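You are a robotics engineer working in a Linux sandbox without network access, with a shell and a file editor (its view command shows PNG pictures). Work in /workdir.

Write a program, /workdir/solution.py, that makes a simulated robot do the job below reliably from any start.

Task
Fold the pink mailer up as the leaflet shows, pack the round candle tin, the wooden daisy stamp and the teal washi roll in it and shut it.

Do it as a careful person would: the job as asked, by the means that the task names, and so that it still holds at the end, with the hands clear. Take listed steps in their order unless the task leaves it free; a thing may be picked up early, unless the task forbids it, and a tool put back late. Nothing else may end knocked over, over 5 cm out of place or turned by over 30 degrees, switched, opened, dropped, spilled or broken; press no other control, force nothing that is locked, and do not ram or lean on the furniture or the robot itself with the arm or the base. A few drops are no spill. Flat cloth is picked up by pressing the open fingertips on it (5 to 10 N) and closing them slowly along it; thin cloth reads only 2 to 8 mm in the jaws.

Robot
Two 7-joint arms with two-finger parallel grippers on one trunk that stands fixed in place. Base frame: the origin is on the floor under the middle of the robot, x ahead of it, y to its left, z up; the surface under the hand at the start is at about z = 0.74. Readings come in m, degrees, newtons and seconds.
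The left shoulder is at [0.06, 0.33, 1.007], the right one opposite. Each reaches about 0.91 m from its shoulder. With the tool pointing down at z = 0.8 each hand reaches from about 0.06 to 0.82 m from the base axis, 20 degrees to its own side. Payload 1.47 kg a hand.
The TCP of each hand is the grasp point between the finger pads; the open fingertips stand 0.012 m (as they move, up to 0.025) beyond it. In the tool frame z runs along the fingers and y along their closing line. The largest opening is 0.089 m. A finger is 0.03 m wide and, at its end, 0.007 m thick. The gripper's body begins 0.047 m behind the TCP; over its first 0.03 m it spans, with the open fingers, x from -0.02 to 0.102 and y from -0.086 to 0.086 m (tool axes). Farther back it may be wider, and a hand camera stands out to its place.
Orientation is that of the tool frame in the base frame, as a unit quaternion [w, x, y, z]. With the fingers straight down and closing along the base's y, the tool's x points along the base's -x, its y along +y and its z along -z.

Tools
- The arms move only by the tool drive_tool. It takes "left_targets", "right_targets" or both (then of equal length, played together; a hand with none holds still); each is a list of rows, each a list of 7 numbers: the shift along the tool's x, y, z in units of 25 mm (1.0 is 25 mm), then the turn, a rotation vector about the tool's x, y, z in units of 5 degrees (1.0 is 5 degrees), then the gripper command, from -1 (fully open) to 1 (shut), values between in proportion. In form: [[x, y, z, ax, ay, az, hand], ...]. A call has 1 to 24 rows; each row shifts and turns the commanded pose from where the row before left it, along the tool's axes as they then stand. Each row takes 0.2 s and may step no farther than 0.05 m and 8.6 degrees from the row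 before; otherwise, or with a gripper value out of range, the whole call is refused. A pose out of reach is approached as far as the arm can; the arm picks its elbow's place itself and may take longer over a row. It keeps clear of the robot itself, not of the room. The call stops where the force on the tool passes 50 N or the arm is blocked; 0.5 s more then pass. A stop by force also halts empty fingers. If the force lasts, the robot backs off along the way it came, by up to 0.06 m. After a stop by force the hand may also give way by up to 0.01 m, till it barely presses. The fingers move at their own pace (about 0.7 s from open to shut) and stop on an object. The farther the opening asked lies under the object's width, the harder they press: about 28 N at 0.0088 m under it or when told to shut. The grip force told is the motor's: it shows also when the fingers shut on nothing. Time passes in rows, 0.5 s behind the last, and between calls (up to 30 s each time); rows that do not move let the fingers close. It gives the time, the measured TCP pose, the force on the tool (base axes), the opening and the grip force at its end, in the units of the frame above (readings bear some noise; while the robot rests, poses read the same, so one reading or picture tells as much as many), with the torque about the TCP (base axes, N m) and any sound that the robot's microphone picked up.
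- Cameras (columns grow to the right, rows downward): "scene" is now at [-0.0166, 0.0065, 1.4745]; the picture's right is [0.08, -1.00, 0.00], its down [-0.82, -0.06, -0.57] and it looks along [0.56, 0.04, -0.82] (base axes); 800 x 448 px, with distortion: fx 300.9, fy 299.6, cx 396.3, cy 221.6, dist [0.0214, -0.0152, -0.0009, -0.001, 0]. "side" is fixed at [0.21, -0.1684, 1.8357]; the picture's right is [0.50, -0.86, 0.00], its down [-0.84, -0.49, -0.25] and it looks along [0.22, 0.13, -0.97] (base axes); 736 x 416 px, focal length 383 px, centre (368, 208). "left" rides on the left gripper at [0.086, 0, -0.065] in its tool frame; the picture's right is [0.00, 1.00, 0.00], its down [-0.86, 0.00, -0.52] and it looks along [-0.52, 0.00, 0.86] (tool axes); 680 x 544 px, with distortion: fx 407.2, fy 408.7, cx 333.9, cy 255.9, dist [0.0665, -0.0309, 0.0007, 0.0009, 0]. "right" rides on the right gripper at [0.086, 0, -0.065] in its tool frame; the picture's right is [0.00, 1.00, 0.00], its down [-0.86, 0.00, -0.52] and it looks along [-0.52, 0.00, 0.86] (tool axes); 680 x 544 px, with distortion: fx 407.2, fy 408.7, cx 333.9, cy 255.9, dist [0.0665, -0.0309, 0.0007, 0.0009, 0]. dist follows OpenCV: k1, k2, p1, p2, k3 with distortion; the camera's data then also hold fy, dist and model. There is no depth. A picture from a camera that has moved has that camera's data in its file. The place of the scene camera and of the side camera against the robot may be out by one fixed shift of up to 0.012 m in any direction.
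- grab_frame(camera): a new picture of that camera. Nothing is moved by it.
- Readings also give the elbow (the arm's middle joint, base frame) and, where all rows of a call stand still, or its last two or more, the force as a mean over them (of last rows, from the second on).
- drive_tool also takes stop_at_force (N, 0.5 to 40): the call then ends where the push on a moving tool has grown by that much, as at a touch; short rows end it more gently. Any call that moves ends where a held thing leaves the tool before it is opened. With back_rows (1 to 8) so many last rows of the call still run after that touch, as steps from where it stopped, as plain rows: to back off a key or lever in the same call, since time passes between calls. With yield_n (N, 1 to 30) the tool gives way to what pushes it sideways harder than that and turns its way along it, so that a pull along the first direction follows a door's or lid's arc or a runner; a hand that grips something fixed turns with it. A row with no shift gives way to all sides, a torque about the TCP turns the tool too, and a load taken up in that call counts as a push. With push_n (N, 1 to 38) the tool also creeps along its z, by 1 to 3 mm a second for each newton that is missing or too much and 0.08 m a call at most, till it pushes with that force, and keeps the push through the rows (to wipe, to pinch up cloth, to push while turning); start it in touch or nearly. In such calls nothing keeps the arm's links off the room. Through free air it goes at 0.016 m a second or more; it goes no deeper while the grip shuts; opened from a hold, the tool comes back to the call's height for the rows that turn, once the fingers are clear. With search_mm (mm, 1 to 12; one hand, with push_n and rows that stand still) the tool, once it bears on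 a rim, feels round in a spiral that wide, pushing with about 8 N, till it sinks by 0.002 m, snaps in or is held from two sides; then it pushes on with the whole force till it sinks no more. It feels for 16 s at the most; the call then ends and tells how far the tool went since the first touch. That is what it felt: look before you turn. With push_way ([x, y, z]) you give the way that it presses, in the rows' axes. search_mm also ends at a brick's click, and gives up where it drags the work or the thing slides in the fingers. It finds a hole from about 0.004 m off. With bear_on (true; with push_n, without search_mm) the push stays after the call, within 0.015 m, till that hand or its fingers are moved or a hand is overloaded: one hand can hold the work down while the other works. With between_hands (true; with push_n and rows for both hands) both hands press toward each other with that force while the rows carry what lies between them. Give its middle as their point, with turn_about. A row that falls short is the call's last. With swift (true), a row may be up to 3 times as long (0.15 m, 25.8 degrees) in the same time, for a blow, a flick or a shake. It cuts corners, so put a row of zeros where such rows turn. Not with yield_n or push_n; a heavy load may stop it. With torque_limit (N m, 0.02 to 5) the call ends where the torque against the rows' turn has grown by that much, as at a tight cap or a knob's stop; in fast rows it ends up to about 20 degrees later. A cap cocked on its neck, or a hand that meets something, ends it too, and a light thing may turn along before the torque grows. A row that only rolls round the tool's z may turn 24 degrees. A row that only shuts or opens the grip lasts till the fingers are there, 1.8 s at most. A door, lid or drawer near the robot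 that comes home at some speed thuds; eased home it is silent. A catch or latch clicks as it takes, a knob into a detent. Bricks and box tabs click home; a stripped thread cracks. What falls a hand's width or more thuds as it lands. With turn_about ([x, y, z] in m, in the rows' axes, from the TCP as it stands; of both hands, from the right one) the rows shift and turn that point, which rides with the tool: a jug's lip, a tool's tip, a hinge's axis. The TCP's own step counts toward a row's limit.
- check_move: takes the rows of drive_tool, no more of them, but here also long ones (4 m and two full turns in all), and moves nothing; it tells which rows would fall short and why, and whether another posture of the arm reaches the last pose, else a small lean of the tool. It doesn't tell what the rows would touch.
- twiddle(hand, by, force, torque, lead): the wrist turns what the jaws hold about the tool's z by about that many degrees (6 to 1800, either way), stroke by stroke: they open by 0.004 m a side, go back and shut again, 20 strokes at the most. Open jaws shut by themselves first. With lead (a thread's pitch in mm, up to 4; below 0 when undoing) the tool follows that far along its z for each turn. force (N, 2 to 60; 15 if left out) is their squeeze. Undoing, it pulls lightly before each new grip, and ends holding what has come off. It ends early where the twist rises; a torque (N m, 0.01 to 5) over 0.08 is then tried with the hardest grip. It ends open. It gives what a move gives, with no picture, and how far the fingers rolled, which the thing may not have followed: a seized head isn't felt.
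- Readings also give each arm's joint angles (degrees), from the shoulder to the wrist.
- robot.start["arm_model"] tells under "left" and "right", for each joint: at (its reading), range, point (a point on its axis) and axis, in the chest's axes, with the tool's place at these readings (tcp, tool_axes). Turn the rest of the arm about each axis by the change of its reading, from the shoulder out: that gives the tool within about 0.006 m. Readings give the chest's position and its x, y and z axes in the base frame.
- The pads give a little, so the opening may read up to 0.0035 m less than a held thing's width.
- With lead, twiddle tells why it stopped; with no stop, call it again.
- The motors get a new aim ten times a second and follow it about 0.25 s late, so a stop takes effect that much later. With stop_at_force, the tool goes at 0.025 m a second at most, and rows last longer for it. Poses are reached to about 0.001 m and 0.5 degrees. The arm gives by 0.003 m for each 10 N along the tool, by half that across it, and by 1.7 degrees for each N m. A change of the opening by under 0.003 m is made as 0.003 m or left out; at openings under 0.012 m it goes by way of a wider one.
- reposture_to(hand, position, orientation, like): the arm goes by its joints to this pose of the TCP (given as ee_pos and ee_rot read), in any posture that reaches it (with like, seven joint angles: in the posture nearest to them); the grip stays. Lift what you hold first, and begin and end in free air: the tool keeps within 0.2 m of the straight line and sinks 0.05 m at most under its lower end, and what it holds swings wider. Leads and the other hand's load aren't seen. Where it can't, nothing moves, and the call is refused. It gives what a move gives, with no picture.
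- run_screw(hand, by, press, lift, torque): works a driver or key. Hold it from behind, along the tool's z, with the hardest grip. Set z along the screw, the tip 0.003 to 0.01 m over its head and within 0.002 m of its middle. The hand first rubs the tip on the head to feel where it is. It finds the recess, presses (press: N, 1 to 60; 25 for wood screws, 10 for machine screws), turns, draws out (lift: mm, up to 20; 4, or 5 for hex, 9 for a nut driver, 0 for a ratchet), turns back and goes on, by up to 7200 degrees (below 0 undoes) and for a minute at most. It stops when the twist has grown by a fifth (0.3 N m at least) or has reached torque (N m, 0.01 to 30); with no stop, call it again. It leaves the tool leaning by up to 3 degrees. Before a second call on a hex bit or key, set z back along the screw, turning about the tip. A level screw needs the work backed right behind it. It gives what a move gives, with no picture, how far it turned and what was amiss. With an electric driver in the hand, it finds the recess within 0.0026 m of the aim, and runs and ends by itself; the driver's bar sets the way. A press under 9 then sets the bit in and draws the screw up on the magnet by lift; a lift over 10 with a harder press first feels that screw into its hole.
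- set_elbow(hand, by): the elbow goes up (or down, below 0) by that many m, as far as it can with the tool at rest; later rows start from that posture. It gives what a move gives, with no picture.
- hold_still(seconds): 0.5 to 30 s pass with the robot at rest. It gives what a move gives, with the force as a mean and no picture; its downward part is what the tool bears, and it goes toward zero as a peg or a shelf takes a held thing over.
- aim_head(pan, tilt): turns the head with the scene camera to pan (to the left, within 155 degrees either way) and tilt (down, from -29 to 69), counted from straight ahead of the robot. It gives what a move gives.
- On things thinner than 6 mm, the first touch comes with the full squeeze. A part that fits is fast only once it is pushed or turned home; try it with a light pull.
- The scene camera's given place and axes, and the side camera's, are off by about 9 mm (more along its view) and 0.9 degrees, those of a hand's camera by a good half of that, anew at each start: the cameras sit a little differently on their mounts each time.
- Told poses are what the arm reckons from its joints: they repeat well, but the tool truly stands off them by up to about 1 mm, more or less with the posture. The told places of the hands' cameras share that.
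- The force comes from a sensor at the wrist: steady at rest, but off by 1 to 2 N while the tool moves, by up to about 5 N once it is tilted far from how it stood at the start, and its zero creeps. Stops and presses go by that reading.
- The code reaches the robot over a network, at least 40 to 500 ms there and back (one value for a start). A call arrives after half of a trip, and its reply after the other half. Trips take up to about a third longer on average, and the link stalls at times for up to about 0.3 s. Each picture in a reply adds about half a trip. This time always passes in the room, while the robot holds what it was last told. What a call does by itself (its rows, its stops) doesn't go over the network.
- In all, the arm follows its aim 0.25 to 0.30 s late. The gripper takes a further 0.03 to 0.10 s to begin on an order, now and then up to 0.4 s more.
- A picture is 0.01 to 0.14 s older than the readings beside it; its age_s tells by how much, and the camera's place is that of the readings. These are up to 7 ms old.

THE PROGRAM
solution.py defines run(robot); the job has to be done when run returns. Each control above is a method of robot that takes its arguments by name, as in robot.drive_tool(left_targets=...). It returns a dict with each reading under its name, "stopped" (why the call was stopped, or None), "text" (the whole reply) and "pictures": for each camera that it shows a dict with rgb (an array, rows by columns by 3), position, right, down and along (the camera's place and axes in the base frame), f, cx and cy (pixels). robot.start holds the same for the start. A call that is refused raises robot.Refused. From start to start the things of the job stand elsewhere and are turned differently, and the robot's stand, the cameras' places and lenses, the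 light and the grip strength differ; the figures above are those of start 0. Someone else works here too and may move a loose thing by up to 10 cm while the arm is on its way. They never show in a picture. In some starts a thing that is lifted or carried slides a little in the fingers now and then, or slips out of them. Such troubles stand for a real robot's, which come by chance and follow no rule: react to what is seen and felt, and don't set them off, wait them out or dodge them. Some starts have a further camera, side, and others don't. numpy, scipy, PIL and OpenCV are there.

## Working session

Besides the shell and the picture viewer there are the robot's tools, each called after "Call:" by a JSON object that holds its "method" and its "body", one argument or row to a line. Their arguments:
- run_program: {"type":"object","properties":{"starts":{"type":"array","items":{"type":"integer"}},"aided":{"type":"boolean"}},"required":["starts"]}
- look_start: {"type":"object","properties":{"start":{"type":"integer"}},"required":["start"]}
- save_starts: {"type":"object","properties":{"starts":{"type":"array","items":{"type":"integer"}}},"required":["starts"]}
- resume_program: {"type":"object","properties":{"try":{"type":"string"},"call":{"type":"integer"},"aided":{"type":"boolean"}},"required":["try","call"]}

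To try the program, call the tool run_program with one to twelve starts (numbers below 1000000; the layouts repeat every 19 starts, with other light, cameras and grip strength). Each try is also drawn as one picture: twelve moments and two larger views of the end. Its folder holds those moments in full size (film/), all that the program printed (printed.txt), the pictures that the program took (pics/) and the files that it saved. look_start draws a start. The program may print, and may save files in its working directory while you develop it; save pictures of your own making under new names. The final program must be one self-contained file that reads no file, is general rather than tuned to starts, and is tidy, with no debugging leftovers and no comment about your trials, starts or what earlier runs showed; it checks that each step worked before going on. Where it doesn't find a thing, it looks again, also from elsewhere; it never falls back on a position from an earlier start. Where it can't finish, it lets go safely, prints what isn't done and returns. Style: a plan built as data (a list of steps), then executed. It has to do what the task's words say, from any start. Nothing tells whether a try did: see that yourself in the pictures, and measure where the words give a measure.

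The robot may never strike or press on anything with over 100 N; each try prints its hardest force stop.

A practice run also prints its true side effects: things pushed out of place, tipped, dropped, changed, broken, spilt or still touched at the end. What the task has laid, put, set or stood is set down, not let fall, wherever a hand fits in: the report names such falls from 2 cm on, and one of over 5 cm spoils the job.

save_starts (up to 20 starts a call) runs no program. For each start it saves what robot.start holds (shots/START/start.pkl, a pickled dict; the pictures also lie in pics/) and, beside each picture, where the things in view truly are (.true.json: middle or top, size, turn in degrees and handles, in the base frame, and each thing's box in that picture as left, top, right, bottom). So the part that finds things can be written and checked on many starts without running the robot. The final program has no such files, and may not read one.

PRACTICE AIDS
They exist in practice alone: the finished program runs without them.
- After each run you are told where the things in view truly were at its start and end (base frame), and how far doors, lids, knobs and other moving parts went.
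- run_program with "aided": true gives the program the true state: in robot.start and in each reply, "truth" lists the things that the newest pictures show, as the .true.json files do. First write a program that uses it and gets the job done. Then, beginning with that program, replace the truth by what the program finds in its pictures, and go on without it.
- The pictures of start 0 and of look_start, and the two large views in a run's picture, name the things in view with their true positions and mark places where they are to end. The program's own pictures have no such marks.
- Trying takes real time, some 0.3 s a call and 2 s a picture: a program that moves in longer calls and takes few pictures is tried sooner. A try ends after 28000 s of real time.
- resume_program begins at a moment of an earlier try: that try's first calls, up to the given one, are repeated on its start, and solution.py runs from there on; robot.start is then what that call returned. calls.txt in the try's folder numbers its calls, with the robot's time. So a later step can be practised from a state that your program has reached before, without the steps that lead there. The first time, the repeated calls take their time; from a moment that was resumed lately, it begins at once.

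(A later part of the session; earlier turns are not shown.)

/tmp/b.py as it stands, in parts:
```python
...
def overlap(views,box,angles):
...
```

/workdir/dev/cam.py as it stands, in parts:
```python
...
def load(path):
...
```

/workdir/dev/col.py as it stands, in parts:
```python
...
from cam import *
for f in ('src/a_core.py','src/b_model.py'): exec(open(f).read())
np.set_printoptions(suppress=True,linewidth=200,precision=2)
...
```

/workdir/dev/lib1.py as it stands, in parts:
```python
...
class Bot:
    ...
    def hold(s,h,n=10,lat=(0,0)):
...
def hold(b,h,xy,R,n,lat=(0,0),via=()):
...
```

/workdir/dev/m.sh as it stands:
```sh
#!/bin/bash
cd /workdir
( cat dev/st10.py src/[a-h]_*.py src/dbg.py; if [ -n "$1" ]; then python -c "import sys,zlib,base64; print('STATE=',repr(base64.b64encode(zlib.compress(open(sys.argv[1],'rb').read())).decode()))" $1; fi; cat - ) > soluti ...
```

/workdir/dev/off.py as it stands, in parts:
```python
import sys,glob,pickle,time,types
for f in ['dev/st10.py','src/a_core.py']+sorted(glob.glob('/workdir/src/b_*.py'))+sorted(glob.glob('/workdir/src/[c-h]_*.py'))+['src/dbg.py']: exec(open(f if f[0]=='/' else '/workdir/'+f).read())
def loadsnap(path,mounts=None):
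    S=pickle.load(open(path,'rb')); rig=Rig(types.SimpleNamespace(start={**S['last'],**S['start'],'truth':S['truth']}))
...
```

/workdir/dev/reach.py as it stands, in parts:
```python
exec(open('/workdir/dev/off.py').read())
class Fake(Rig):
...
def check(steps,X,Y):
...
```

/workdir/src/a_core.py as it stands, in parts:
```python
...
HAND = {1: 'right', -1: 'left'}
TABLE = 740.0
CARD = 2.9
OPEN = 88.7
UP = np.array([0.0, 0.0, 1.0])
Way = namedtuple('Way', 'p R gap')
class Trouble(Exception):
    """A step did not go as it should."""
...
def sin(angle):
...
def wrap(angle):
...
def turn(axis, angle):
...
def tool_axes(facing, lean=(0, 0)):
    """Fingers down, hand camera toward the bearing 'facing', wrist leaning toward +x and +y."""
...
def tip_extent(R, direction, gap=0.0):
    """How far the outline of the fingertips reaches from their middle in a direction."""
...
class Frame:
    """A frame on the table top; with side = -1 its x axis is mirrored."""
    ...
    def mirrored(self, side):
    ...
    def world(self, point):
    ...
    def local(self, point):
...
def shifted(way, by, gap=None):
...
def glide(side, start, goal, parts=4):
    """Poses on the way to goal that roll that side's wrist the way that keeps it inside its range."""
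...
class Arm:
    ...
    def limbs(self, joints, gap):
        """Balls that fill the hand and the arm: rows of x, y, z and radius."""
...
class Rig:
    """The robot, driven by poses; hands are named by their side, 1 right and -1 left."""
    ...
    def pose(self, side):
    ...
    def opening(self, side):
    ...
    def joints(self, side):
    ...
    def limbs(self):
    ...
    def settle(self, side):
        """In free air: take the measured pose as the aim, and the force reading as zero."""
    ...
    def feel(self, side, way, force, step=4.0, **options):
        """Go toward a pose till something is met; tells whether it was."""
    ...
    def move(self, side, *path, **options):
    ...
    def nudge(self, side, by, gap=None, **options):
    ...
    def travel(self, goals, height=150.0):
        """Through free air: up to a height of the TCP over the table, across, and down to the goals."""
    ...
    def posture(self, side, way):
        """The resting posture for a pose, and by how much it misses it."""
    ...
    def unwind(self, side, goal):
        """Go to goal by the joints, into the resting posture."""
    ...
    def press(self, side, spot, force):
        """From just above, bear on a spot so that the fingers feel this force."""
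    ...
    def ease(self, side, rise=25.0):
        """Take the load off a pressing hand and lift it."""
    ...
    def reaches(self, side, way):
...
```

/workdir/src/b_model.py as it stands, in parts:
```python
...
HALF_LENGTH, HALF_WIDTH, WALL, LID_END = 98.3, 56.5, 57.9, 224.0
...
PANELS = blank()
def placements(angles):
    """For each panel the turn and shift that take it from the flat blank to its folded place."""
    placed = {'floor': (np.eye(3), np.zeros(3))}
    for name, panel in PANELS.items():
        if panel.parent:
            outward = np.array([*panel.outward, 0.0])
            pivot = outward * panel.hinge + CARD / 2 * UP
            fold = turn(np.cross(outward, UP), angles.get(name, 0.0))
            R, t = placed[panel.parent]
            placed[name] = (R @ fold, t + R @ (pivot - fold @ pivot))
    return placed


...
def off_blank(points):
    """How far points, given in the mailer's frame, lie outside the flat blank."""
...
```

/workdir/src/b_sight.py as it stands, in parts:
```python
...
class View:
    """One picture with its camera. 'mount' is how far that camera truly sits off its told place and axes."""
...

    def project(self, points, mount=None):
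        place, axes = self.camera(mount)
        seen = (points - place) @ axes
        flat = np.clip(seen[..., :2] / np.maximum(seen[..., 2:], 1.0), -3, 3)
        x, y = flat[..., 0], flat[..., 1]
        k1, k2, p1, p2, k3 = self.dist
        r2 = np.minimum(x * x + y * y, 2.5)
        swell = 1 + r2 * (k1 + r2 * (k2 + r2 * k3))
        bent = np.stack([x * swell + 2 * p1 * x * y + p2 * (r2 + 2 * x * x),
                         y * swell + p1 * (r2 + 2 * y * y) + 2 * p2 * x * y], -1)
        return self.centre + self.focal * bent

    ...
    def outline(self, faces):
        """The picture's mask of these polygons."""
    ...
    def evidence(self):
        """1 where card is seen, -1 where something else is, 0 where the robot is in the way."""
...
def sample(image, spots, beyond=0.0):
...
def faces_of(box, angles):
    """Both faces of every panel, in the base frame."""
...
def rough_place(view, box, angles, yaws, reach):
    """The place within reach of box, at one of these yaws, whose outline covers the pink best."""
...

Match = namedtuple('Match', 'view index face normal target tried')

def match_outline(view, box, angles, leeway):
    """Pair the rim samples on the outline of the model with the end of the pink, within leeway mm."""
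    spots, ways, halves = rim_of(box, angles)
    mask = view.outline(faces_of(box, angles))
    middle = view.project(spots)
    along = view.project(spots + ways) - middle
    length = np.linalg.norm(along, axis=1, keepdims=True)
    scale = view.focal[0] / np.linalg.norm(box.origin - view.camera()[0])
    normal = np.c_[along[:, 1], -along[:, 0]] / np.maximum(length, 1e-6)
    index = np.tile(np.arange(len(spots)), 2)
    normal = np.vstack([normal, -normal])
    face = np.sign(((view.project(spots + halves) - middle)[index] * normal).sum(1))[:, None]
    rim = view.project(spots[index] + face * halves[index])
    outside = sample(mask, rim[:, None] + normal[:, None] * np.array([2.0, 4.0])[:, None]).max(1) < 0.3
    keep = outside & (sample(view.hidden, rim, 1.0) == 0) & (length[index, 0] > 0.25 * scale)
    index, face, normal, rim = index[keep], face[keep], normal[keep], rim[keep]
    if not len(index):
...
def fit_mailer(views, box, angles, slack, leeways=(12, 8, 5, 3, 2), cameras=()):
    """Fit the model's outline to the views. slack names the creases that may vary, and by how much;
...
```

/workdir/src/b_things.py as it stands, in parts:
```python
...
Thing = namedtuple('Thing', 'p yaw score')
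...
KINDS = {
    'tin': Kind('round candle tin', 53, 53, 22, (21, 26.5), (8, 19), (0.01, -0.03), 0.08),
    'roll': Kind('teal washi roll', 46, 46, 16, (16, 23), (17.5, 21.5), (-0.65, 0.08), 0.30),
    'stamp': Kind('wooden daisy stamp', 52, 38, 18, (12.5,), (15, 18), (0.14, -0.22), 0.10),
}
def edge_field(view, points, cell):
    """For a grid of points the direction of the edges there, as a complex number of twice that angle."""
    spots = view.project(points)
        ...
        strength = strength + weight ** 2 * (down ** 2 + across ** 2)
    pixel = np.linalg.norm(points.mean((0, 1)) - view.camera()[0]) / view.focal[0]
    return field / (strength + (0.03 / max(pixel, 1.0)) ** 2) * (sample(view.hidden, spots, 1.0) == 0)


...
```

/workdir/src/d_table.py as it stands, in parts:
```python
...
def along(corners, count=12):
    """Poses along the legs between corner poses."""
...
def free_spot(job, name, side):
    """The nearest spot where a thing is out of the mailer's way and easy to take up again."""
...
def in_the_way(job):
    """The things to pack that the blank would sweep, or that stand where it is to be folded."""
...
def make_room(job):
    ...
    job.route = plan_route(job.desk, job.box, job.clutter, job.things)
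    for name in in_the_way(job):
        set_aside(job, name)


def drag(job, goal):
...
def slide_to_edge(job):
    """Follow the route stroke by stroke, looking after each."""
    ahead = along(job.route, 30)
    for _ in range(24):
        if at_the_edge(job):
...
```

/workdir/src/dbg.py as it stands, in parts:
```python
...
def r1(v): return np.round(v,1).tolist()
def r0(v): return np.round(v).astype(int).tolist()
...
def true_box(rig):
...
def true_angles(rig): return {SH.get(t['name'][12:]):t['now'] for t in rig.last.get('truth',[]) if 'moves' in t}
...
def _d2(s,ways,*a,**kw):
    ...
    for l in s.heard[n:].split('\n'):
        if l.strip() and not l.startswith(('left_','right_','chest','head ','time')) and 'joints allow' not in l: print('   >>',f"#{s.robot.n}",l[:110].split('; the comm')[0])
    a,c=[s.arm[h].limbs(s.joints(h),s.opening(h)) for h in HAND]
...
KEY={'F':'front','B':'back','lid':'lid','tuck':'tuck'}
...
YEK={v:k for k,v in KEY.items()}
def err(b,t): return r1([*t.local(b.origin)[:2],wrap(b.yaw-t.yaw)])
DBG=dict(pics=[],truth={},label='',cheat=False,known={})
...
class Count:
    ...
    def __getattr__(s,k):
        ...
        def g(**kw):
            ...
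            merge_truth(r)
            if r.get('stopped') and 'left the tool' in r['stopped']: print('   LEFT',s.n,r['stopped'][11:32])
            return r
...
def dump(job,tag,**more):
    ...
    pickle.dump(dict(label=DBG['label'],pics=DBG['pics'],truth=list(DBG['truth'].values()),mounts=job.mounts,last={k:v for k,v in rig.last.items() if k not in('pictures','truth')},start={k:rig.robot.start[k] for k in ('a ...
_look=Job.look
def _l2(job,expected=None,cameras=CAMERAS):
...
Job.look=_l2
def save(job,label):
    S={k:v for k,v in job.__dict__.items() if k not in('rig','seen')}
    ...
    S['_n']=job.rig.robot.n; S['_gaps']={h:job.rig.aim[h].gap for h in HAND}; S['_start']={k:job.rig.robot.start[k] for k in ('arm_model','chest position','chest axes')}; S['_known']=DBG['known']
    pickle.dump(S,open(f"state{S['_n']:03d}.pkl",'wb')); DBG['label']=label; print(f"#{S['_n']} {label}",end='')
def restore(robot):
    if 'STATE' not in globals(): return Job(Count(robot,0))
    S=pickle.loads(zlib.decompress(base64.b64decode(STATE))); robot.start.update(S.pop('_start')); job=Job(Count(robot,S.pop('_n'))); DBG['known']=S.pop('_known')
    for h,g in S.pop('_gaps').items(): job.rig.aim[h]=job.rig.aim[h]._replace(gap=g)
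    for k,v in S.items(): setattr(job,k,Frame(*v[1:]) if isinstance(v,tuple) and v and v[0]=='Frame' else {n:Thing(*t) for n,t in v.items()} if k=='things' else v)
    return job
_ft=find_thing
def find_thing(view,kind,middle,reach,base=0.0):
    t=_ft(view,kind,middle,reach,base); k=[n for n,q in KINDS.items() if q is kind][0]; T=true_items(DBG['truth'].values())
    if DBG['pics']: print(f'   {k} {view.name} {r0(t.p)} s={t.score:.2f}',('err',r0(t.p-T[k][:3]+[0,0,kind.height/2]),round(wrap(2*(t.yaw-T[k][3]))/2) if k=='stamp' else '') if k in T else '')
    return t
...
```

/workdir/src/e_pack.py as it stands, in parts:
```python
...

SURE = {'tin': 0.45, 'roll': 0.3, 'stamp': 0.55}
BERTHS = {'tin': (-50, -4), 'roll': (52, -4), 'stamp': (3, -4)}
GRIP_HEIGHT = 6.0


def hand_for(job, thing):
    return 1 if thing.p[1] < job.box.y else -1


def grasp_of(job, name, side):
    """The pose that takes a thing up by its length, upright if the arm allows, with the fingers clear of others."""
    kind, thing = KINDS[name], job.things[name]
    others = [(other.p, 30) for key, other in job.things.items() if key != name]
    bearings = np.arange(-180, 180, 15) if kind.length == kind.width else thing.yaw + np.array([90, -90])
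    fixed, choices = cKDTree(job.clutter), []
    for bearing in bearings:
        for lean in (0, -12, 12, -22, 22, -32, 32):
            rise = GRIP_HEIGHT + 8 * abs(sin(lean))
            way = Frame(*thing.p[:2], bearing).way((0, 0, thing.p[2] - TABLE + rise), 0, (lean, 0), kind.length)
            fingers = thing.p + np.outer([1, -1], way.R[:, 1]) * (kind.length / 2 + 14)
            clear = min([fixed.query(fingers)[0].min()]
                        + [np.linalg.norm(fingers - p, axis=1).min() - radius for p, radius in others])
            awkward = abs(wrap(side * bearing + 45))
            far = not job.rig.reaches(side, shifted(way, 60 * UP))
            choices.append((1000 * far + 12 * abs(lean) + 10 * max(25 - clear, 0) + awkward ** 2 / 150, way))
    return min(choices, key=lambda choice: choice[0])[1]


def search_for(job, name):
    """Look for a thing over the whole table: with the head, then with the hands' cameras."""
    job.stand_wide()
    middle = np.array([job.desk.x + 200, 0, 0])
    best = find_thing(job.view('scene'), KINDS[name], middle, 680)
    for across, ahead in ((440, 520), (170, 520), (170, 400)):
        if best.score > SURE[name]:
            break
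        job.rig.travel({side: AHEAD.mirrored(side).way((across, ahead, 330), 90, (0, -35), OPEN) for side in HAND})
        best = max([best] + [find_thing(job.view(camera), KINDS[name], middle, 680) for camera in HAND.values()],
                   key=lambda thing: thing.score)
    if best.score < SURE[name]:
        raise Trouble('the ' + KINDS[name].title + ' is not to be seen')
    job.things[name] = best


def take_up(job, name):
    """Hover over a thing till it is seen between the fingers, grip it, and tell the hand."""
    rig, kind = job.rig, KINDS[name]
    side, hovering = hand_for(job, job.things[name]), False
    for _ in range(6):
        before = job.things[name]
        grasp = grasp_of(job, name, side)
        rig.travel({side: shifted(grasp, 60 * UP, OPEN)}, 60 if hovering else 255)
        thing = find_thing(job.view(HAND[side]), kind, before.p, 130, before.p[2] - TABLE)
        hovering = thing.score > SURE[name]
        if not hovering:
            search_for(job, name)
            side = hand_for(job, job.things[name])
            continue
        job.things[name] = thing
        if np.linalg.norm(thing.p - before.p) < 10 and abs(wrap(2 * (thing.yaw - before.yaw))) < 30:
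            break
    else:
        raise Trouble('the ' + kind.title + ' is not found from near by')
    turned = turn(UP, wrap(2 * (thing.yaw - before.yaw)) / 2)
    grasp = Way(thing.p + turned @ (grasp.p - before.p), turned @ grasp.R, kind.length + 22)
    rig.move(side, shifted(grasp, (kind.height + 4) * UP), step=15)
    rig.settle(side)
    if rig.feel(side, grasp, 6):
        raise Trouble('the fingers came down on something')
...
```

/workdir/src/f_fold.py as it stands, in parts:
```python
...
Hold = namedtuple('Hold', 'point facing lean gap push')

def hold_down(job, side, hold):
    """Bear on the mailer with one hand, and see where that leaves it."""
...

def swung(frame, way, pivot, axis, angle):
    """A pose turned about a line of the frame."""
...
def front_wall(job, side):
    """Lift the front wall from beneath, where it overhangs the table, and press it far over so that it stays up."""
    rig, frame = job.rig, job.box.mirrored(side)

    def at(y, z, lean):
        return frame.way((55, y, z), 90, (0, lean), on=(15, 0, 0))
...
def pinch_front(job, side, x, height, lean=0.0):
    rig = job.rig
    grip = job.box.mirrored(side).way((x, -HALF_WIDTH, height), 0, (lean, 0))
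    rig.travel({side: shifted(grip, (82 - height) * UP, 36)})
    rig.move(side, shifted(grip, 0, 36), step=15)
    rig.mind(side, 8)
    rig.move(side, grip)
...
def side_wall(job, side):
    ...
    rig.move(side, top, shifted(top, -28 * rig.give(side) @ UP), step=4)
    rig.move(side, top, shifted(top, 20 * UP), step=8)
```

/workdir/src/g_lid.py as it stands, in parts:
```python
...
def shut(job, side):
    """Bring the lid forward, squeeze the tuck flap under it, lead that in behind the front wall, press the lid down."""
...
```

View /workdir/v/a.png

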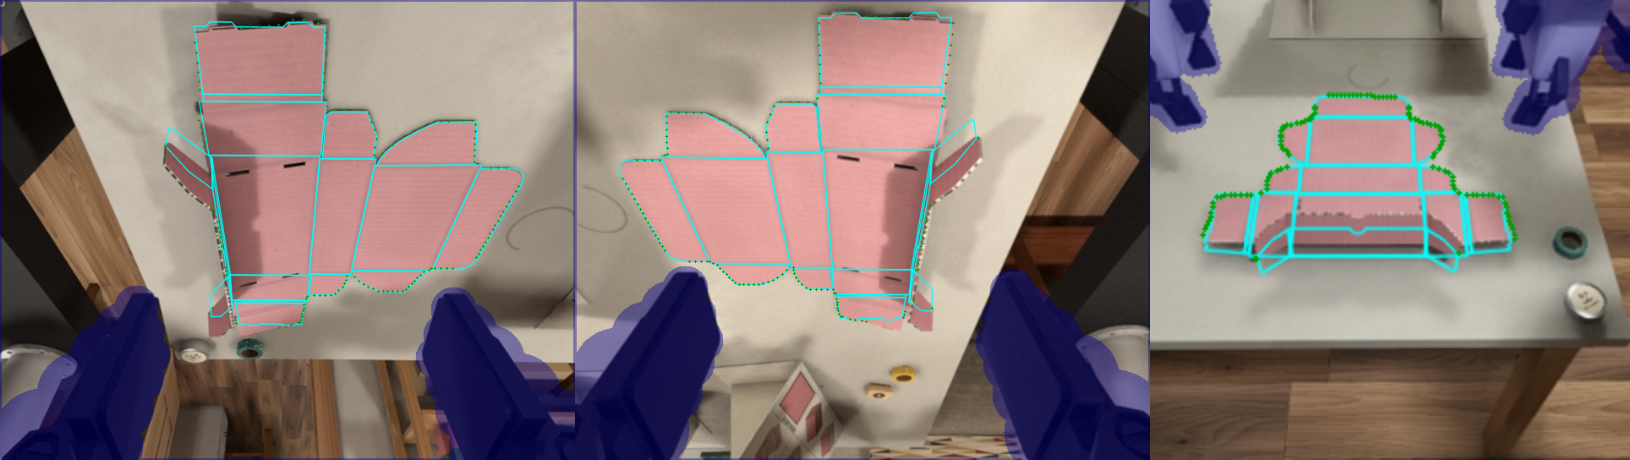

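```bash
cd /workdir && cp -r src old/src2 && python - <<'E'
p='src/b_model.py'; s=open(p).read()
s=s.replace('''    """For each panel the turn and shift that take it from the flat blank to its folded place."""
    placed = {'floor': (np.eye(3), np.zeros(3))}
''','''    """For each panel the turn and shift that take it from the flat blank to its folded place.
    The floor's own angle is how far it is tipped up about its back crease."""
    tipped, heel = turn((-1, 0, 0), angles.get('floor', 0.0)), np.array([0, HALF_WIDTH, CARD / 2])
    placed = {'floor': (tipped, heel - tipped @ heel)}
''')
open(p,'w').write(s)

p='src/b_sight.py'; s=open(p).read()
s=s.replace('''Match = namedtuple(''','''def overlap(views, box, angles):
    """The area, in square mm summed over the views, by which the model covers more pink than other things."""
    faces = faces_of(box, angles)
    return sum((view.outline(faces) * view.evidence()).sum() / view.scale(box.origin) ** 2 for view in views)


Match = namedtuple(''')
s=s.replace('''    def project(self, points, mount=None):''','''    def scale(self, point):
        """Pixels for each mm at a point."""
        return self.focal[0] / np.linalg.norm(point - self.camera()[0])

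    def project(self, points, mount=None):''')
s=s.replace("    scale = view.focal[0] / np.linalg.norm(box.origin - view.camera()[0])\n","    scale = view.scale(box.origin)\n")
open(p,'w').write(s)
p='src/b_things.py'; s=open(p).read()
s=s.replace("    pixel = np.linalg.norm(points.mean((0, 1)) - view.camera()[0]) / view.focal[0]\n    return field / (strength + (0.03 / max(pixel, 1.0)) ** 2) * (sample(view.hidden, spots, 1.0) == 0)",
"    grain = 0.03 * min(view.scale(points.mean((0, 1))), 1.0)\n    return field / (strength + grain ** 2) * (sample(view.hidden, spots, 1.0) == 0)")
open(p,'w').write(s)
E
cat > src/c_job.py <<'E'


# ---------------------------------------------------------------- what is known, and looking

CAMERAS = ('left', 'right', 'scene')
AHEAD = Frame(0.0, 0.0, -90.0)

Load = namedtuple('Load', 'side name taken_at')


class Job:
    """The robot and all that it has seen."""

    def __init__(self, robot):
        self.rig = Rig(robot)
        self.mounts = {name: np.zeros(6) for name in CAMERAS}
        self.desk = self.box = self.route = self.clutter = self.load = None
        self.angles, self.things, self.locked = {}, {}, set()

    def view(self, name):
        """A picture; one that is washed out is taken again."""
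        for _ in range(3):
            picture = self.rig.robot.grab_frame(camera=name)['pictures'][name]
            if np.mean(picture['rgb'][::4, ::4, 0] >= 254) < 0.15:
                break
        return View(name, picture, self.mounts[name], self.rig.limbs())

    def look(self, *guesses, cameras=CAMERAS):
        """Measure the mailer's place and folds; each guess gives angles that some creases may have by now."""
        views = [self.view(name) for name in cameras]
        worked = {name for guess in guesses for name in guess}
        fits = [measure(views, self.box, {**self.angles, **guess}, worked) for guess in guesses or [{}]]
        fit = max(fits, key=lambda fit: overlap(views, fit.box, fit.angles))
        if fit.agreement < 0.5:
            raise Trouble('the mailer is not seen where it should be')
        self.box, self.angles = fit.box, fit.angles
        return views

    def look_past(self, side):
        """Measure the mailer while one hand is over it."""
        self.look(cameras=(HAND[-side], 'scene'))

    def perch(self, side):
        """From where a hand's camera overlooks the mailer, with the hand clear of it."""
        middle = Frame(np.clip(self.box.x, 440, 560), np.clip(self.box.y, -80, 80), -90, side)
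        return middle.way((190, 20, 245), 0, (12, 0), OPEN)

    def withdraw(self, *sides):
        """Take hands back to their perches, and their arms into the resting posture."""
        rig = self.rig
        for side in sides:
            if side in rig.bearing:
                rig.ease(side)
            if np.linalg.norm(rig.aim[side].p - self.perch(side).p) > 15:
                rig.travel({side: self.perch(side)}, 255)
            if abs(rig.posture(side, rig.aim[side])[0] - rig.joints(side))[[0, 2]].max() > 50:
                rig.nudge(side, 60 * UP)
                rig.unwind(side, rig.aim[side])
                rig.move(side, self.perch(side))

    def stand_wide(self):
        """Both hands out to the sides, so that the head sees the whole table."""
        self.rig.travel({side: wide_way(side) for side in HAND}, 255)


def wide_way(side):
    return AHEAD.mirrored(side).way((440, 450, 310), 90, (0, -30), OPEN)


def measure(views, box, angles, worked):
    """Fit the mailer where it last was; if that is poor, also where the last view shows it."""
    slack = {name: 3.0 for name in PANELS if name != 'floor' and angles} | dict.fromkeys(worked, 20.0)
    fit = fit_mailer(views, box, angles, slack)
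    if fit.agreement < 0.7:
        rough = rough_place(views[-1], box, angles, box.yaw + np.arange(-45, 46, 5), 150)
        fit = max(fit, fit_mailer(views, rough, angles, slack), key=lambda fit: fit.agreement)
    return fit
E
python - <<'E'
p='/workdir/src/e_pack.py'; s=open(p).read()
a=s.index("SURE = "); b=s.index("def search_for")
s=s[:a]+'''SURE = {'tin': 0.45, 'roll': 0.3, 'stamp': 0.55}
GRIP_DEPTH = {'tin': 13.0, 'roll': 11.0, 'stamp': 12.0}

# Along the mailer: where a thing is lowered, which is where there is most room, and where it is to stand.
Berth = namedtuple('Berth', 'entry x')
BERTHS = {'tin': Berth(-38, -49), 'stamp': Berth(24, 1), 'roll': Berth(55, 52)}
BERTH_Y = -4.0


def hand_for(job, thing):
    return 1 if thing.p[1] < job.box.y else -1


def in_mailer(job, point):
    x, y, _ = job.box.local(point)
    return ('inner', 1) in job.angles and len(job.locked) == 2 and abs(x) < 85 and abs(y) < 50


def grip_at(frame, point, name, lean=0.0):
    """The pose, facing along the frame's x, in which the fingers hold a thing whose base is at point."""
    kind = KINDS[name]
    rise = kind.height - GRIP_DEPTH[name] + 6 * abs(sin(lean))
    return frame.way(np.add(point, rise * UP), 0, (lean, 0), kind.length)


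def grasp_of(job, name, side):
    """The pose that takes a thing up by its length: upright if the arm allows, and clear of what stands near."""
    kind, thing = KINDS[name], job.things[name]
    base = (0, 0, thing.p[2] - TABLE)
    bearings = np.arange(-180, 180, 15) if kind.length == kind.width else thing.yaw + np.array([90, -90])
    if in_mailer(job, thing.p):
        outward = job.box.yaw + 90 - 90 * side
        bearing = min(bearings, key=lambda bearing: abs(wrap(bearing - outward)))
        return grip_at(Frame(*thing.p[:2], bearing), base, name)
    others = [other.p for key, other in job.things.items() if key != name]
    fixed, choices = cKDTree(job.clutter), []
    for bearing in bearings:
        for lean in (0, -12, 12, -22, 22, -32, 32):
            way = grip_at(Frame(*thing.p[:2], bearing), base, name, lean)
            fingers = thing.p + np.outer([1, -1], way.R[:, 1]) * (kind.length / 2 + 14)
            clear = min(fixed.query(fingers)[0].min(), cKDTree(others).query(fingers)[0].min() - 30)
            camera = thing.p + way.R @ [92, 0, -100] * [1, 1, 0]
            cramped = 10 * max(25 - clear, 0) + 3 * max(35 - fixed.query(camera)[0], 0)
            far = not job.rig.reaches(side, shifted(way, 60 * UP))
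            choices.append((1000 * far + 12 * abs(lean) + cramped + wrap(side * bearing + 70) ** 2 / 150, way))
    return min(choices, key=lambda choice: choice[0])[1]


def spot_thing(job, view, name, middle, reach):
    """The likeliest place of a thing near middle, on the table or on the mailer's floor."""
    thing = find_thing(view, KINDS[name], middle, reach)
    if off_blank(job.box.local(thing.p)) < 0 if not job.angles else in_mailer(job, thing.p):
        thing = find_thing(view, KINDS[name], thing.p, 15, CARD)
    return thing


'''+'''def search_for(job, name):
    """Look for a thing over the whole table: with the head, then with the hands' cameras."""
    job.stand_wide()
    middle = np.array([job.desk.x + 200, 0, 0])
    best = spot_thing(job, job.view('scene'), name, middle, 680)
    for across, ahead in ((440, 520), (170, 520), (170, 400)):
        if best.score > SURE[name]:
            break
        job.rig.travel({side: AHEAD.mirrored(side).way((across, ahead, 330), 90, (0, -35), OPEN) for side in HAND})
        best = max([best] + [spot_thing(job, job.view(camera), name, middle, 680) for camera in HAND.values()],
                   key=lambda thing: thing.score)
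    job.withdraw(1, -1)
    if best.score < SURE[name]:
        raise Trouble(f'the {KINDS[name].title} is not to be seen')
    job.things[name] = best


def hover_over(job, name):
    """Bring a hand over a thing till it is seen to lie between the fingers; tells the hand and its grasp."""
    rig, hovering = job.rig, None
    for _ in range(6):
        before = job.things[name]
        side = hovering or hand_for(job, before)
        grasp = grasp_of(job, name, side)
        rise = 75 if in_mailer(job, before.p) else 60
        rig.travel({side: shifted(grasp, rise * UP, OPEN)}, 80 if hovering else 255)
        thing = spot_thing(job, job.view(HAND[side]), name, before.p, 130)
        hovering = side if thing.score > SURE[name] else None
        if not hovering:
            search_for(job, name)
            continue
        job.things[name] = thing
        twist = wrap(2 * (thing.yaw - before.yaw)) / 2
        if np.linalg.norm(thing.p - before.p) < 10 and abs(twist) < 15:
            return side, Way(thing.p + turn(UP, twist) @ (grasp.p - before.p), turn(UP, twist) @ grasp.R, grasp.gap)
    raise Trouble(f'the {KINDS[name].title} is not found from near by')


def take_up(job, name, side, grasp):
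    rig, kind = job.rig, KINDS[name]
    grasp = grasp._replace(gap=kind.length + (9 if in_mailer(job, job.things[name].p) else 22))
    rig.move(side, shifted(grasp, 55 * UP), shifted(grasp, (GRIP_DEPTH[name] + 8) * UP), step=12)
    rig.settle(side)
    if rig.feel(side, grasp, 6):
        raise Trouble('the fingers came down on something')
    rig.nudge(side, 0, kind.length - 6)
    if abs(rig.opening(side) - kind.length + 1) > 4:
        raise Trouble(f'the fingers did not close on the {kind.title}')
    job.load = Load(side, name, rig.aim[side])


def carry(job, *path, step=20):
    rig, (side, name, taken_at) = job.rig, job.load
    rig.move(side, *(way._replace(gap=taken_at.gap) for way in path), step=step, carrying=True)
    if rig.opening(side) < KINDS[name].length - 5:
        raise Trouble(f'the {KINDS[name].title} slipped from the fingers')


def touch_down(job, way):
    """Lower the load toward a pose till it stands; tells how far above that pose this was."""
    rig, (side, _, taken_at) = job.rig, job.load
    carry(job, shifted(way, 22 * UP), step=12)
    rig.feel(side, shifted(way, -3 * UP, taken_at.gap), 2.5, 2.0, carrying=True)
    return (rig.pose(side).p - way.p)[2]


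def let_stand(job, opening, rise):
    rig, (side, name, _) = job.rig, job.load
    job.load = None
    rig.move(side, rig.pose(side)._replace(gap=KINDS[name].length + opening))
    rig.nudge(side, rise * UP, step=15)


def set_aside(job, name, side, grasp):
    """Carry a thing, low over the table, to a spot where it is out of the way."""
    take_up(job, name, side, grasp)
    thing, spot = job.things[name], free_spot(job, name, side)
    between = np.linspace(thing.p, spot, 30)
    others = cKDTree([other.p for key, other in job.things.items() if key != name])
    clear = min(cKDTree(job.clutter).query(between)[0].min(), others.query(between)[0].min() - 30)
    rise = (22 if clear > 40 else 32) * UP
    there = shifted(grasp, spot - thing.p)
    carry(job, shifted(grasp, rise), shifted(there, rise), step=15)
    job.things[name] = thing._replace(p=spot)
    touch_down(job, there)
    let_stand(job, 22, 60)
    seen = find_thing(job.view(HAND[side]), KINDS[name], spot, 60)
    if seen.score < SURE[name] or np.linalg.norm(seen.p - spot) > 15:
        raise Trouble(f'the {KINDS[name].title} does not stand where it was set down')
    job.things[name] = seen


def pack(job, name):
    """Take a thing up, bring it low to the mailer's side, lift it over the wall and set it down on its berth."""
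    rig, berth = job.rig, BERTHS[name]
    side, grasp = hover_over(job, name)
    if grasp.R[2, 2] > -0.99:
        set_aside(job, name, side, grasp)
        job.withdraw(side)
        side, grasp = hover_over(job, name)

    def at(x, rise):
        return grip_at(job.box.mirrored(side), (x * side, BERTH_Y, CARD + rise), name)

    take_up(job, name, side, grasp)
    if in_mailer(job, job.things[name].p):
        carry(job, shifted(grasp, 26 * UP), at(berth.entry, 26), step=8)
    else:
        lifted = shifted(grasp, 30 * UP)
        carry(job, shifted(grasp, 8 * UP), lifted, *glide(side, lifted, at(200 * side, 27)))
        job.look_past(side)
        carry(job, at(150 * side, 27), at(145 * side, 72), at(berth.entry, 72))
    job.things[name] = job.things[name]._replace(p=job.box.world((berth.x, BERTH_Y, CARD)), yaw=job.box.yaw + 90)
    early = touch_down(job, at(berth.entry, 0))
    if early > 12:
        raise Trouble(f'something lies under the {KINDS[name].title}')
    carry(job, at(berth.entry, early + 2), at(berth.x, early + 2), step=5)
    rig.feel(side, at(berth.x, -3)._replace(gap=rig.aim[side].gap), 2.5, 1.5, carrying=True)
    let_stand(job, 9, 75)


def on_berth(job, name):
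    """Whether both hands' cameras, from their perches, find the thing standing on its berth."""
    job.withdraw(1, -1)
    views = job.look()
    found = [spot_thing(job, view, name, job.box.origin, 90) for view in views[:2]]
    thing = max(found, key=lambda thing: thing.score)
    if thing.score < SURE[name] or not in_mailer(job, thing.p):
        return False
    job.things[name] = thing
    x, y, _ = job.box.local(thing.p)
    return abs(x - BERTHS[name].x) < 6 and -12 < y < 20
'''
s=s.replace("return ('inner', 1) in job.angles and len(job.locked) == 2 and","return len(job.locked) == 2 and")
open(p,'w').write(s)

p='/workdir/src/d_table.py'; s=open(p).read()
s=s.replace('''    for name in in_the_way(job):
        set_aside(job, name)
''','''    for name in in_the_way(job):
        set_aside(job, name, *hover_over(job, name))
        job.withdraw(1, -1)
''')
s=s.replace('''    ahead = along(job.route, 30)
''','''    job.withdraw(1, -1)
    job.look()
    ahead = along(job.route, 30)
''')
open(p,'w').write(s)

p='/workdir/src/f_fold.py'; s=open(p).read()
a=s.index("def hold_down"); b=s.index("def swung")
s=s[:a]+'''def come_over(job, side, way_in):
    """Bring a hand high over the pose that way_in gives for the mailer's frame, look again, and give that pose."""
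    job.rig.travel({side: shifted(way_in(job.box.mirrored(side)), 90 * UP)}, 255)
    job.look_past(side)
    return way_in(job.box.mirrored(side))


def hold_down(job, side, hold):
    """Bear on the mailer with one hand, and see where that leaves it."""
    rise = tip_extent(tool_axes(hold.facing, hold.lean), UP, hold.gap) if hold.point[2] < WALL else 0.0
    way = come_over(job, side, lambda frame: frame.way(hold.point + rise * UP, hold.facing, hold.lean, hold.gap))
    job.rig.move(side, shifted(way, 90 * UP), shifted(way, 30 * UP), step=25)
    job.rig.press(side, way, job.box.mirrored(side).axes @ hold.push)
    job.angles.pop('floor', None)
    job.look_past(side)


'''+s[b:]
s=s.replace('''    grip = job.box.mirrored(side).way((x, -HALF_WIDTH, height), 0, (lean, 0))
    rig.travel({side: shifted(grip, (82 - height) * UP, 36)})
    rig.move(side, shifted(grip, 0, 36), step=15)
''','''    grip = job.box.mirrored(side).way((x, -HALF_WIDTH, height), 0, (lean, 0))
    rig.travel({side: shifted(grip, (82 - height) * UP, 36)})
    rig.move(side, shifted(grip, 0, 36), step=15)
''')
s=s.replace('''    rig, frame = job.rig, job.box.mirrored(side)
    grip = pinch_front(job, side, 50, 18)
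''','''    come_over(job, side, lambda frame: frame.way((50, -HALF_WIDTH, 18), gap=36))
    rig, frame = job.rig, job.box.mirrored(side)
    grip = pinch_front(job, side, 50, 18)
''')
s=s.replace('''    rig.move(side, top, shifted(top, 20 * UP), step=8)
''','''    rig.move(side, top, shifted(top, 20 * UP), step=8)
    if 'click' in rig.heard:
        job.locked.add(side)
''')
open(p,'w').write(s)
E
cat > src/h_plan.py <<'E'


# ---------------------------------------------------------------- the plan

# A fold: the hand that works, how the other one holds, the angles that it leaves, and the least for the first.
Fold = namedtuple('Fold', 'act side hold result least')
Step = namedtuple('Step', 'title act check subject')

ON_FLOOR = Hold((35, 0, CARD), 0, (22, 0), 13, (0, 0, 24))
BEFORE_LID = Hold((12, 0, CARD), 270, (0, 0), 0, (0, 0, 28))


def fold(job, how):
    if how.hold:
        hold_down(job, -how.side, how.hold)
    how.act(job, how.side)


def folded(job, how):
    """Whether the mailer looks more like the fold done than half done or not begun, and far enough so."""
    job.withdraw(how.side, -how.side)
    before = {name: job.before.get(name, 0.0) for name in how.result}
    job.look(*({name: before[name] + share * (angle - before[name]) for name, angle in how.result.items()}
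               for share in (1, 0.5, 0)))
    return job.angles[next(iter(how.result))] >= how.least and (how.act is not side_wall or how.side in job.locked)


def folding(title, *how):
    return Step(title, fold, folded, (Fold(*how),))


def bring_to_edge(job):
    make_room(job)
    slide_to_edge(job)


PLAN = [
    Step('find the mailer', survey, lambda job: job.desk is not None, ()),
    Step("slide the blank to the table's edge", bring_to_edge, at_the_edge, ()),
    folding('fold up the front wall', front_wall, 1, Hold((5, 16, CARD), 0, (30, 5), 0, (0, -3, 28)),
            {'front': 90, ('ear', 1, -1): -38, ('ear', -1, -1): -38}, 75),
    folding('crease the back wall', crease_back, 1, Hold((55, 78, CARD), 0, (30, 0), 0, (0, 0, 22)),
            {'back': 16, 'floor': 16}, 9),
    folding('fold up the back wall', back_wall, 1, Hold((-30, -13, CARD), 270, (0, -20), 0, (0, 2, 28)),
            {'back': 90, 'floor': 0, 'lid': -33, ('ear', 1, 1): -36, ('ear', -1, 1): -36}, 82),
    *(folding(f'fold in the {HAND[side]} {name} ear', act, side, ON_FLOOR, {('ear', side, end): 85}, 60)
      for side in (-1, 1) for name, act, end in (('front', front_ear, -1), ('back', back_ear, 1))),
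    folding('set the back wall upright', right_back_wall, 1, ON_FLOOR, {'back': 90}, 84),
    *(step for side in (1, -1) for step in (
        folding(f'crease the {HAND[side]} side', crease_side, side, None, {('outer', side): 22}, 12),
        folding(f'fold and lock the {HAND[side]} side', side_wall, side, ON_FLOOR,
                {('outer', side): 90, ('top', side): 92, ('inner', side): 87}, 82))),
    *(folding(f'fold the {HAND[side]} wing', wing, side, BEFORE_LID, {('wing', side): 89, 'lid': -28}, 78)
      for side in (1, -1)),
    folding('fold the tuck flap', tuck_flap, 1, Hold((15, -10, CARD), 270, (8, -20), 0, (0, 0, 28)),
            {'tuck': 53, 'lid': -35}, 40),
    *(Step(f'pack the {KINDS[name].title}', pack, on_berth, (name,)) for name in BERTHS),
    folding('shut the lid', shut, 1, Hold((106, 0, WALL + 0.5), 0, (20, 0), 64, (0, 0, 24)),
            {'lid': 90, 'tuck': 88}, 85),
]
TRIES = 4


def let_go(job):
    """After a trouble: set a load down again, and draw the hands back from the work."""
    rig = job.rig
    if job.load and rig.opening(job.load.side) > KINDS[job.load.name].length - 5:
        side, name, taken_at = job.load
        high = shifted(rig.aim[side], (TABLE + 110 - rig.aim[side].p[2]) * UP)
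        carry(job, high, *glide(side, high, shifted(taken_at, 78 * UP)))
        touch_down(job, taken_at)
        let_stand(job, 9, 75)
    job.load = None
    for side in sorted(HAND, key=lambda side: side in rig.bearing):
        if side in rig.bearing:
            rig.ease(side)
        elif rig.aim[side].p[2] < TABLE + 230:
            way = rig.pose(side)._replace(gap=min(rig.opening(side) + 12, OPEN))
            rig.move(side, way)
            rig.move(side, shifted(way, -70 * way.R[:, 2]), step=10)


def carried_out(job, step):
    """Try a step till its check holds."""
    job.before = dict(job.angles)
    for _ in range(TRIES):
        try:
            try:
                step.act(job, *step.subject)
            except Trouble as trouble:
                print(f'{step.title}: {trouble}')
                let_go(job)
            if step.check(job, *step.subject):
                return True
            print(f'{step.title}: not so yet')
        except Trouble as trouble:
            print(f'{step.title}: {trouble}')
    return False


def run(robot):
    job = Job(robot)
    for number, step in enumerate(PLAN):
        if not carried_out(job, step):
            print('Not done: ' + '; '.join(step.title for step in PLAN[number:]))
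            return
    print('The mailer is folded, packed and shut.')
E
python - <<'E'
p='/workdir/src/dbg.py'; s=open(p).read()
a=s.index("_look=Job.look"); b=s.index("def save(")
s=s[:a]+'''import builtins
LOG=open('log.txt','a') if __name__!='__main__' and 'ST10' in globals() and not globals().get('OFFLINE') else None
def log(*a,**k):
    if LOG: builtins.print(*a,file=LOG,flush=True,**k)
    else: builtins.print(*a,**k)
_look=Job.look
def _l2(job,*guesses,cameras=CAMERAS):
    expected=guesses[0] if guesses else None
    prior=dict(box0=(job.box.x,job.box.y,job.box.yaw),angles0=dict(job.angles),expected=expected,guesses=guesses)
    try: views=_look(job,*guesses,cameras=cameras)
    finally: dump(job,'look',**prior)
    rig=job.rig; rig.last['truth']=list(DBG['truth'].values()); T=true_box(rig)
    moved=np.hypot(job.box.x-prior['box0'][0],job.box.y-prior['box0'][1])
    if moved>25 and job.angles: print('   BOX MOVED',rig.robot.n,round(moved))
    if T is None: log(f' #{rig.robot.n} look',r1([job.box.x,job.box.y,job.box.yaw]),' '.join(f'{YEK.get(k,k)}={job.angles[k]:.0f}' for k in expected or ())); return views
    A={KEY[k]:v for k,v in true_angles(rig).items() if k}; e=err(job.box,T); K=DBG['known']
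    ch=' '.join(f'{YEK[k]}={v:.0f}'+(f'({job.angles.get(k,0):.0f})' if abs(job.angles.get(k,0)-v)>4 else '') for k,v in A.items() if abs(K.get(k,0)-v)>2.5 or abs(job.angles.get(k,0)-v)>12)
    K.update({k:v for k,v in A.items() if abs(K.get(k,0)-v)>2.5})
    log(f' #{rig.robot.n}',r0([T.x,T.y,T.yaw]),'err',e,ch,' '.join(f'~{YEK.get(k,k)}={job.angles[k]:.0f}' for k in expected or () if k not in A))
    return views
Job.look=_l2
'''+s[b:]
s=s.replace("""print(f"#{S['_n']} {label}",end='')""","""log(f"#{S['_n']} {label}")""")
s=s.replace("    if DBG['pics']: print(f'   {k} {view.name}","    if DBG['pics']: dump(DBG['job'],'item',name=k,middle=middle,reach=reach,base=base); log(f'   #{DBG[\"job\"].rig.robot.n} {k} {view.name}")
s=s.replace("print('   LEFT'","log('   LEFT'").replace("print('   >>'","log('   >>'")
s=s.replace("    if 'STATE' not in globals(): return Job(Count(robot,0))\n","    if 'STATE' not in globals(): DBG['job']=Job(Count(robot,0)); return DBG['job']\n")
s=s.replace("DBG['known']=S.pop('_known')","DBG['known']=S.pop('_known'); DBG['job']=job")
s=s.replace("{n:Thing(*t) for n,t in v.items()} if k=='things' else v)\n    return job","{n:Thing(*t) for n,t in v.items()} if k=='things' else v)\n    if job.angles.get(('inner',-1),0)>80: job.locked={1,-1}\n    return job")
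s+='''def play(robot,first=0,last=None):
    job=restore(robot)
    for i,step in list(enumerate(PLAN))[first:last]:
        save(job,f'{i} {step.title}') if job.box else 0
        if not carried_out(job,step): print('FAILED at',i,step.title,'call',job.rig.robot.n); return job
    if last is None: print('ALL DONE')
    else: save(job,'end')
    return job
_lg=let_go
def let_go(job): print('   (call',job.rig.robot.n,')'); log('   TROUBLE at',job.rig.robot.n); _lg(job)
'''
open(p,'w').write(s)
p='/workdir/dev/off.py'; s=open(p).read()
s=s.replace("import sys,glob,pickle,time,types\n","import sys,glob,pickle,time,types\nOFFLINE=True\n"); open(p,'w').write(s)
E
sed -i "s/LOG=open('log.txt','a') if __name__!='__main__' and 'ST10' in globals() and not/LOG=open('log.txt','a') if not/" src/dbg.py
dev/m.sh runs/077_start2/state387.pkl <<'E'
def run(robot):
    job=play(robot,17)
E
python -c "
exec(open('/workdir/dev/off.py').read())
for i,s in enumerate(PLAN): print(i,s.title)"
```

```text
0 find the mailer
1 slide the blank to the table's edge
2 fold up the front wall
3 crease the back wall
4 fold up the back wall
5 fold in the left front ear
6 fold in the left back ear
7 fold in the right front ear
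8 fold in the right back ear
9 set the back wall upright
10 crease the right side
11 fold and lock the right side
12 crease the left side
13 fold and lock the left side
14 fold the right wing
15 fold the left wing
16 fold the tuck flap
17 pack the round candle tin
18 pack the wooden daisy stamp
19 pack the teal washi roll
20 shut the lid
```

Call:
{"method": "resume_program", "body": {
  "try": "077_start2",
  "call": 387,
  "aided": true
}}

```text
start 2: the program ran to its end; ended at 1304 s after 225 calls; force stops 0; side effects: none; picture: runs/078_start2/film.png
truly, at the start (base frame, m): pink mailer middle [0.568, 0.226, 0.741], turned -72.0 degrees; round candle tin middle [0.714, -0.148, 0.751], turned -16.0 degrees; pink mailer inside top [0.571, 0.228, 0.743], turned -72.0 degrees; wooden daisy stamp middle [0.685, 0.548, 0.749], turned 164.0 degrees; washi roll middle [0.531, -0.097, 0.748], turned -130.0 degrees; pink mailer left front ear middle [0.451, 0.315, 0.741], turned to -0.0 degrees (shut 90.0, open 0.0); pink mailer left outer wall middle [0.529, 0.348, 0.741], turned to -0.0 degrees (shut 90.0, open 0.0); pink mailer left wall top middle [0.519, 0.379, 0.741], turned to 0.0 degrees (shut 90.0, open 0.0); pink mailer left inner wall middle [0.51, 0.409, 0.741], turned to 0.0 degrees (shut 90.0, open 0.0); pink mailer front wall middle [0.486, 0.201, 0.741], turned to 0.0 degrees (shut 90.0, open 0.0); pink mailer left back ear middle [0.612, 0.366, 0.741], turned to 0.0 degrees (shut 90.0, open 0.0); washi roll middle [0.57, 0.46, 0.748], turned 0.0 degrees; pink mailer right front ear middle [0.524, 0.087, 0.741], turned to -0.0 degrees (shut 90.0, open 0.0); pink mailer back wall middle [0.649, 0.252, 0.741], turned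 to -0.0 degrees (shut 90.0, open 0.0); pink mailer right inner wall middle [0.626, 0.044, 0.741], turned to 0.0 degrees (shut 90.0, open 0.0); pink mailer right wall top middle [0.616, 0.074, 0.741], turned to 0.0 degrees (shut 90.0, open 0.0)
truly, at the end (base frame, m): pink mailer middle [0.535, 0.049, 0.741], turned -88.0 degrees; round candle tin middle [0.53, 0.097, 0.754], turned -91.0 degrees; pink mailer inside top [0.539, 0.049, 0.743], turned -88.0 degrees; wooden daisy stamp middle [0.685, 0.548, 0.749], turned 164.0 degrees; washi roll middle [0.53, -0.27, 0.748], turned -130.0 degrees; pink mailer left lid wing middle [0.602, 0.139, 0.858], turned to 89.9 degrees (shut 90.0, open 0.0); pink mailer right lid wing middle [0.609, -0.036, 0.858], turned to 89.4 degrees (shut 90.0, open 0.0); pink mailer left wall top middle [0.531, 0.144, 0.799], turned to 93.0 degrees (shut 90.0, open 0.0); pink mailer right wall top middle [0.539, -0.046, 0.799], turned to 92.0 degrees (shut 90.0, open 0.0); pink mailer tuck flap middle [0.645, 0.053, 0.915], turned to 52.3 degrees (shut 90.0, open 0.0); pink mailer left outer wall middle [0.531, 0.147, 0.771], turned to 89.5 degrees (shut 90.0, open 0.0); pink mailer right outer wall middle [0.539, -0.05, 0.771], turned to 89.5 degrees (shut 90.0, open 0.0); pink mailer left back ear middle [0.563, 0.145, 0.769], turned to 89.5 degrees (shut 90.0, open 0.0); pink mailer left inner wall middle [0.531, 0.14, 0.771], turned to 86.3 degrees (shut 90.0, open 0.0); pink mailer right inner wall middle [0.539, -0.043, 0.771], turned to 87.3 degrees (shut 90.0, open 0.0); pink mailer right back ear middle [0.571, -0.045, 0.769], turned to 89.5 degrees (shut 90.0, open 0.0)
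truly, parts that move: pink mailer left front ear turns from 90 (shut) to 0 (open) degrees: -0 at the start, -72.8 to 158.2 on the way, 89.5 at the end; pink mailer left outer wall turns from 90 (shut) to 0 (open) degrees: -0 at the start, -0 to 90 on the way, 89.5 at the end; pink mailer left wall top turns from 90 (shut) to 0 (open) degrees: 0 at the start, 0 to 98.9 on the way, 93 at the end; pink mailer left inner wall turns from 90 (shut) to 0 (open) degrees: 0 at the start, 0 to 108 on the way, 86.3 at the end; pink mailer front wall turns from 90 (shut) to 0 (open) degrees: 0 at the start, 0 to 159.6 on the way, 90.2 at the end; pink mailer left back ear turns from 90 (shut) to 0 (open) degrees: 0 at the start, -65.3 to 168.9 on the way, 89.5 at the end; pink mailer right front ear turns from 90 (shut) to 0 (open) degrees: -0 at the start, -72.8 to 155.7 on the way, 89.5 at the end; pink mailer back wall turns from 90 (shut) to 0 (open) degrees: -0 at the start, -0 to 156.9 on the way, 89.5 at the end
pack the round candle tin: not so yet
pack the wooden daisy stamp: the wooden daisy stamp is not found from near by
   (call 471 )
pack the wooden daisy stamp: not so yet
pack the wooden daisy stamp: the wooden daisy stamp is not found from near by
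   (call 516 )
pack the wooden daisy stamp: not so yet
pack the wooden daisy stamp: the wooden daisy stamp is not found from near by
   (call 564 )
pack the wooden daisy stamp: not so yet
pack the wooden daisy stamp: the wooden daisy stamp is not found from near by
   (call 609 )
pack the wooden daisy stamp: not so yet
FAILED at 18 pack the wooden daisy stamp call 612
```

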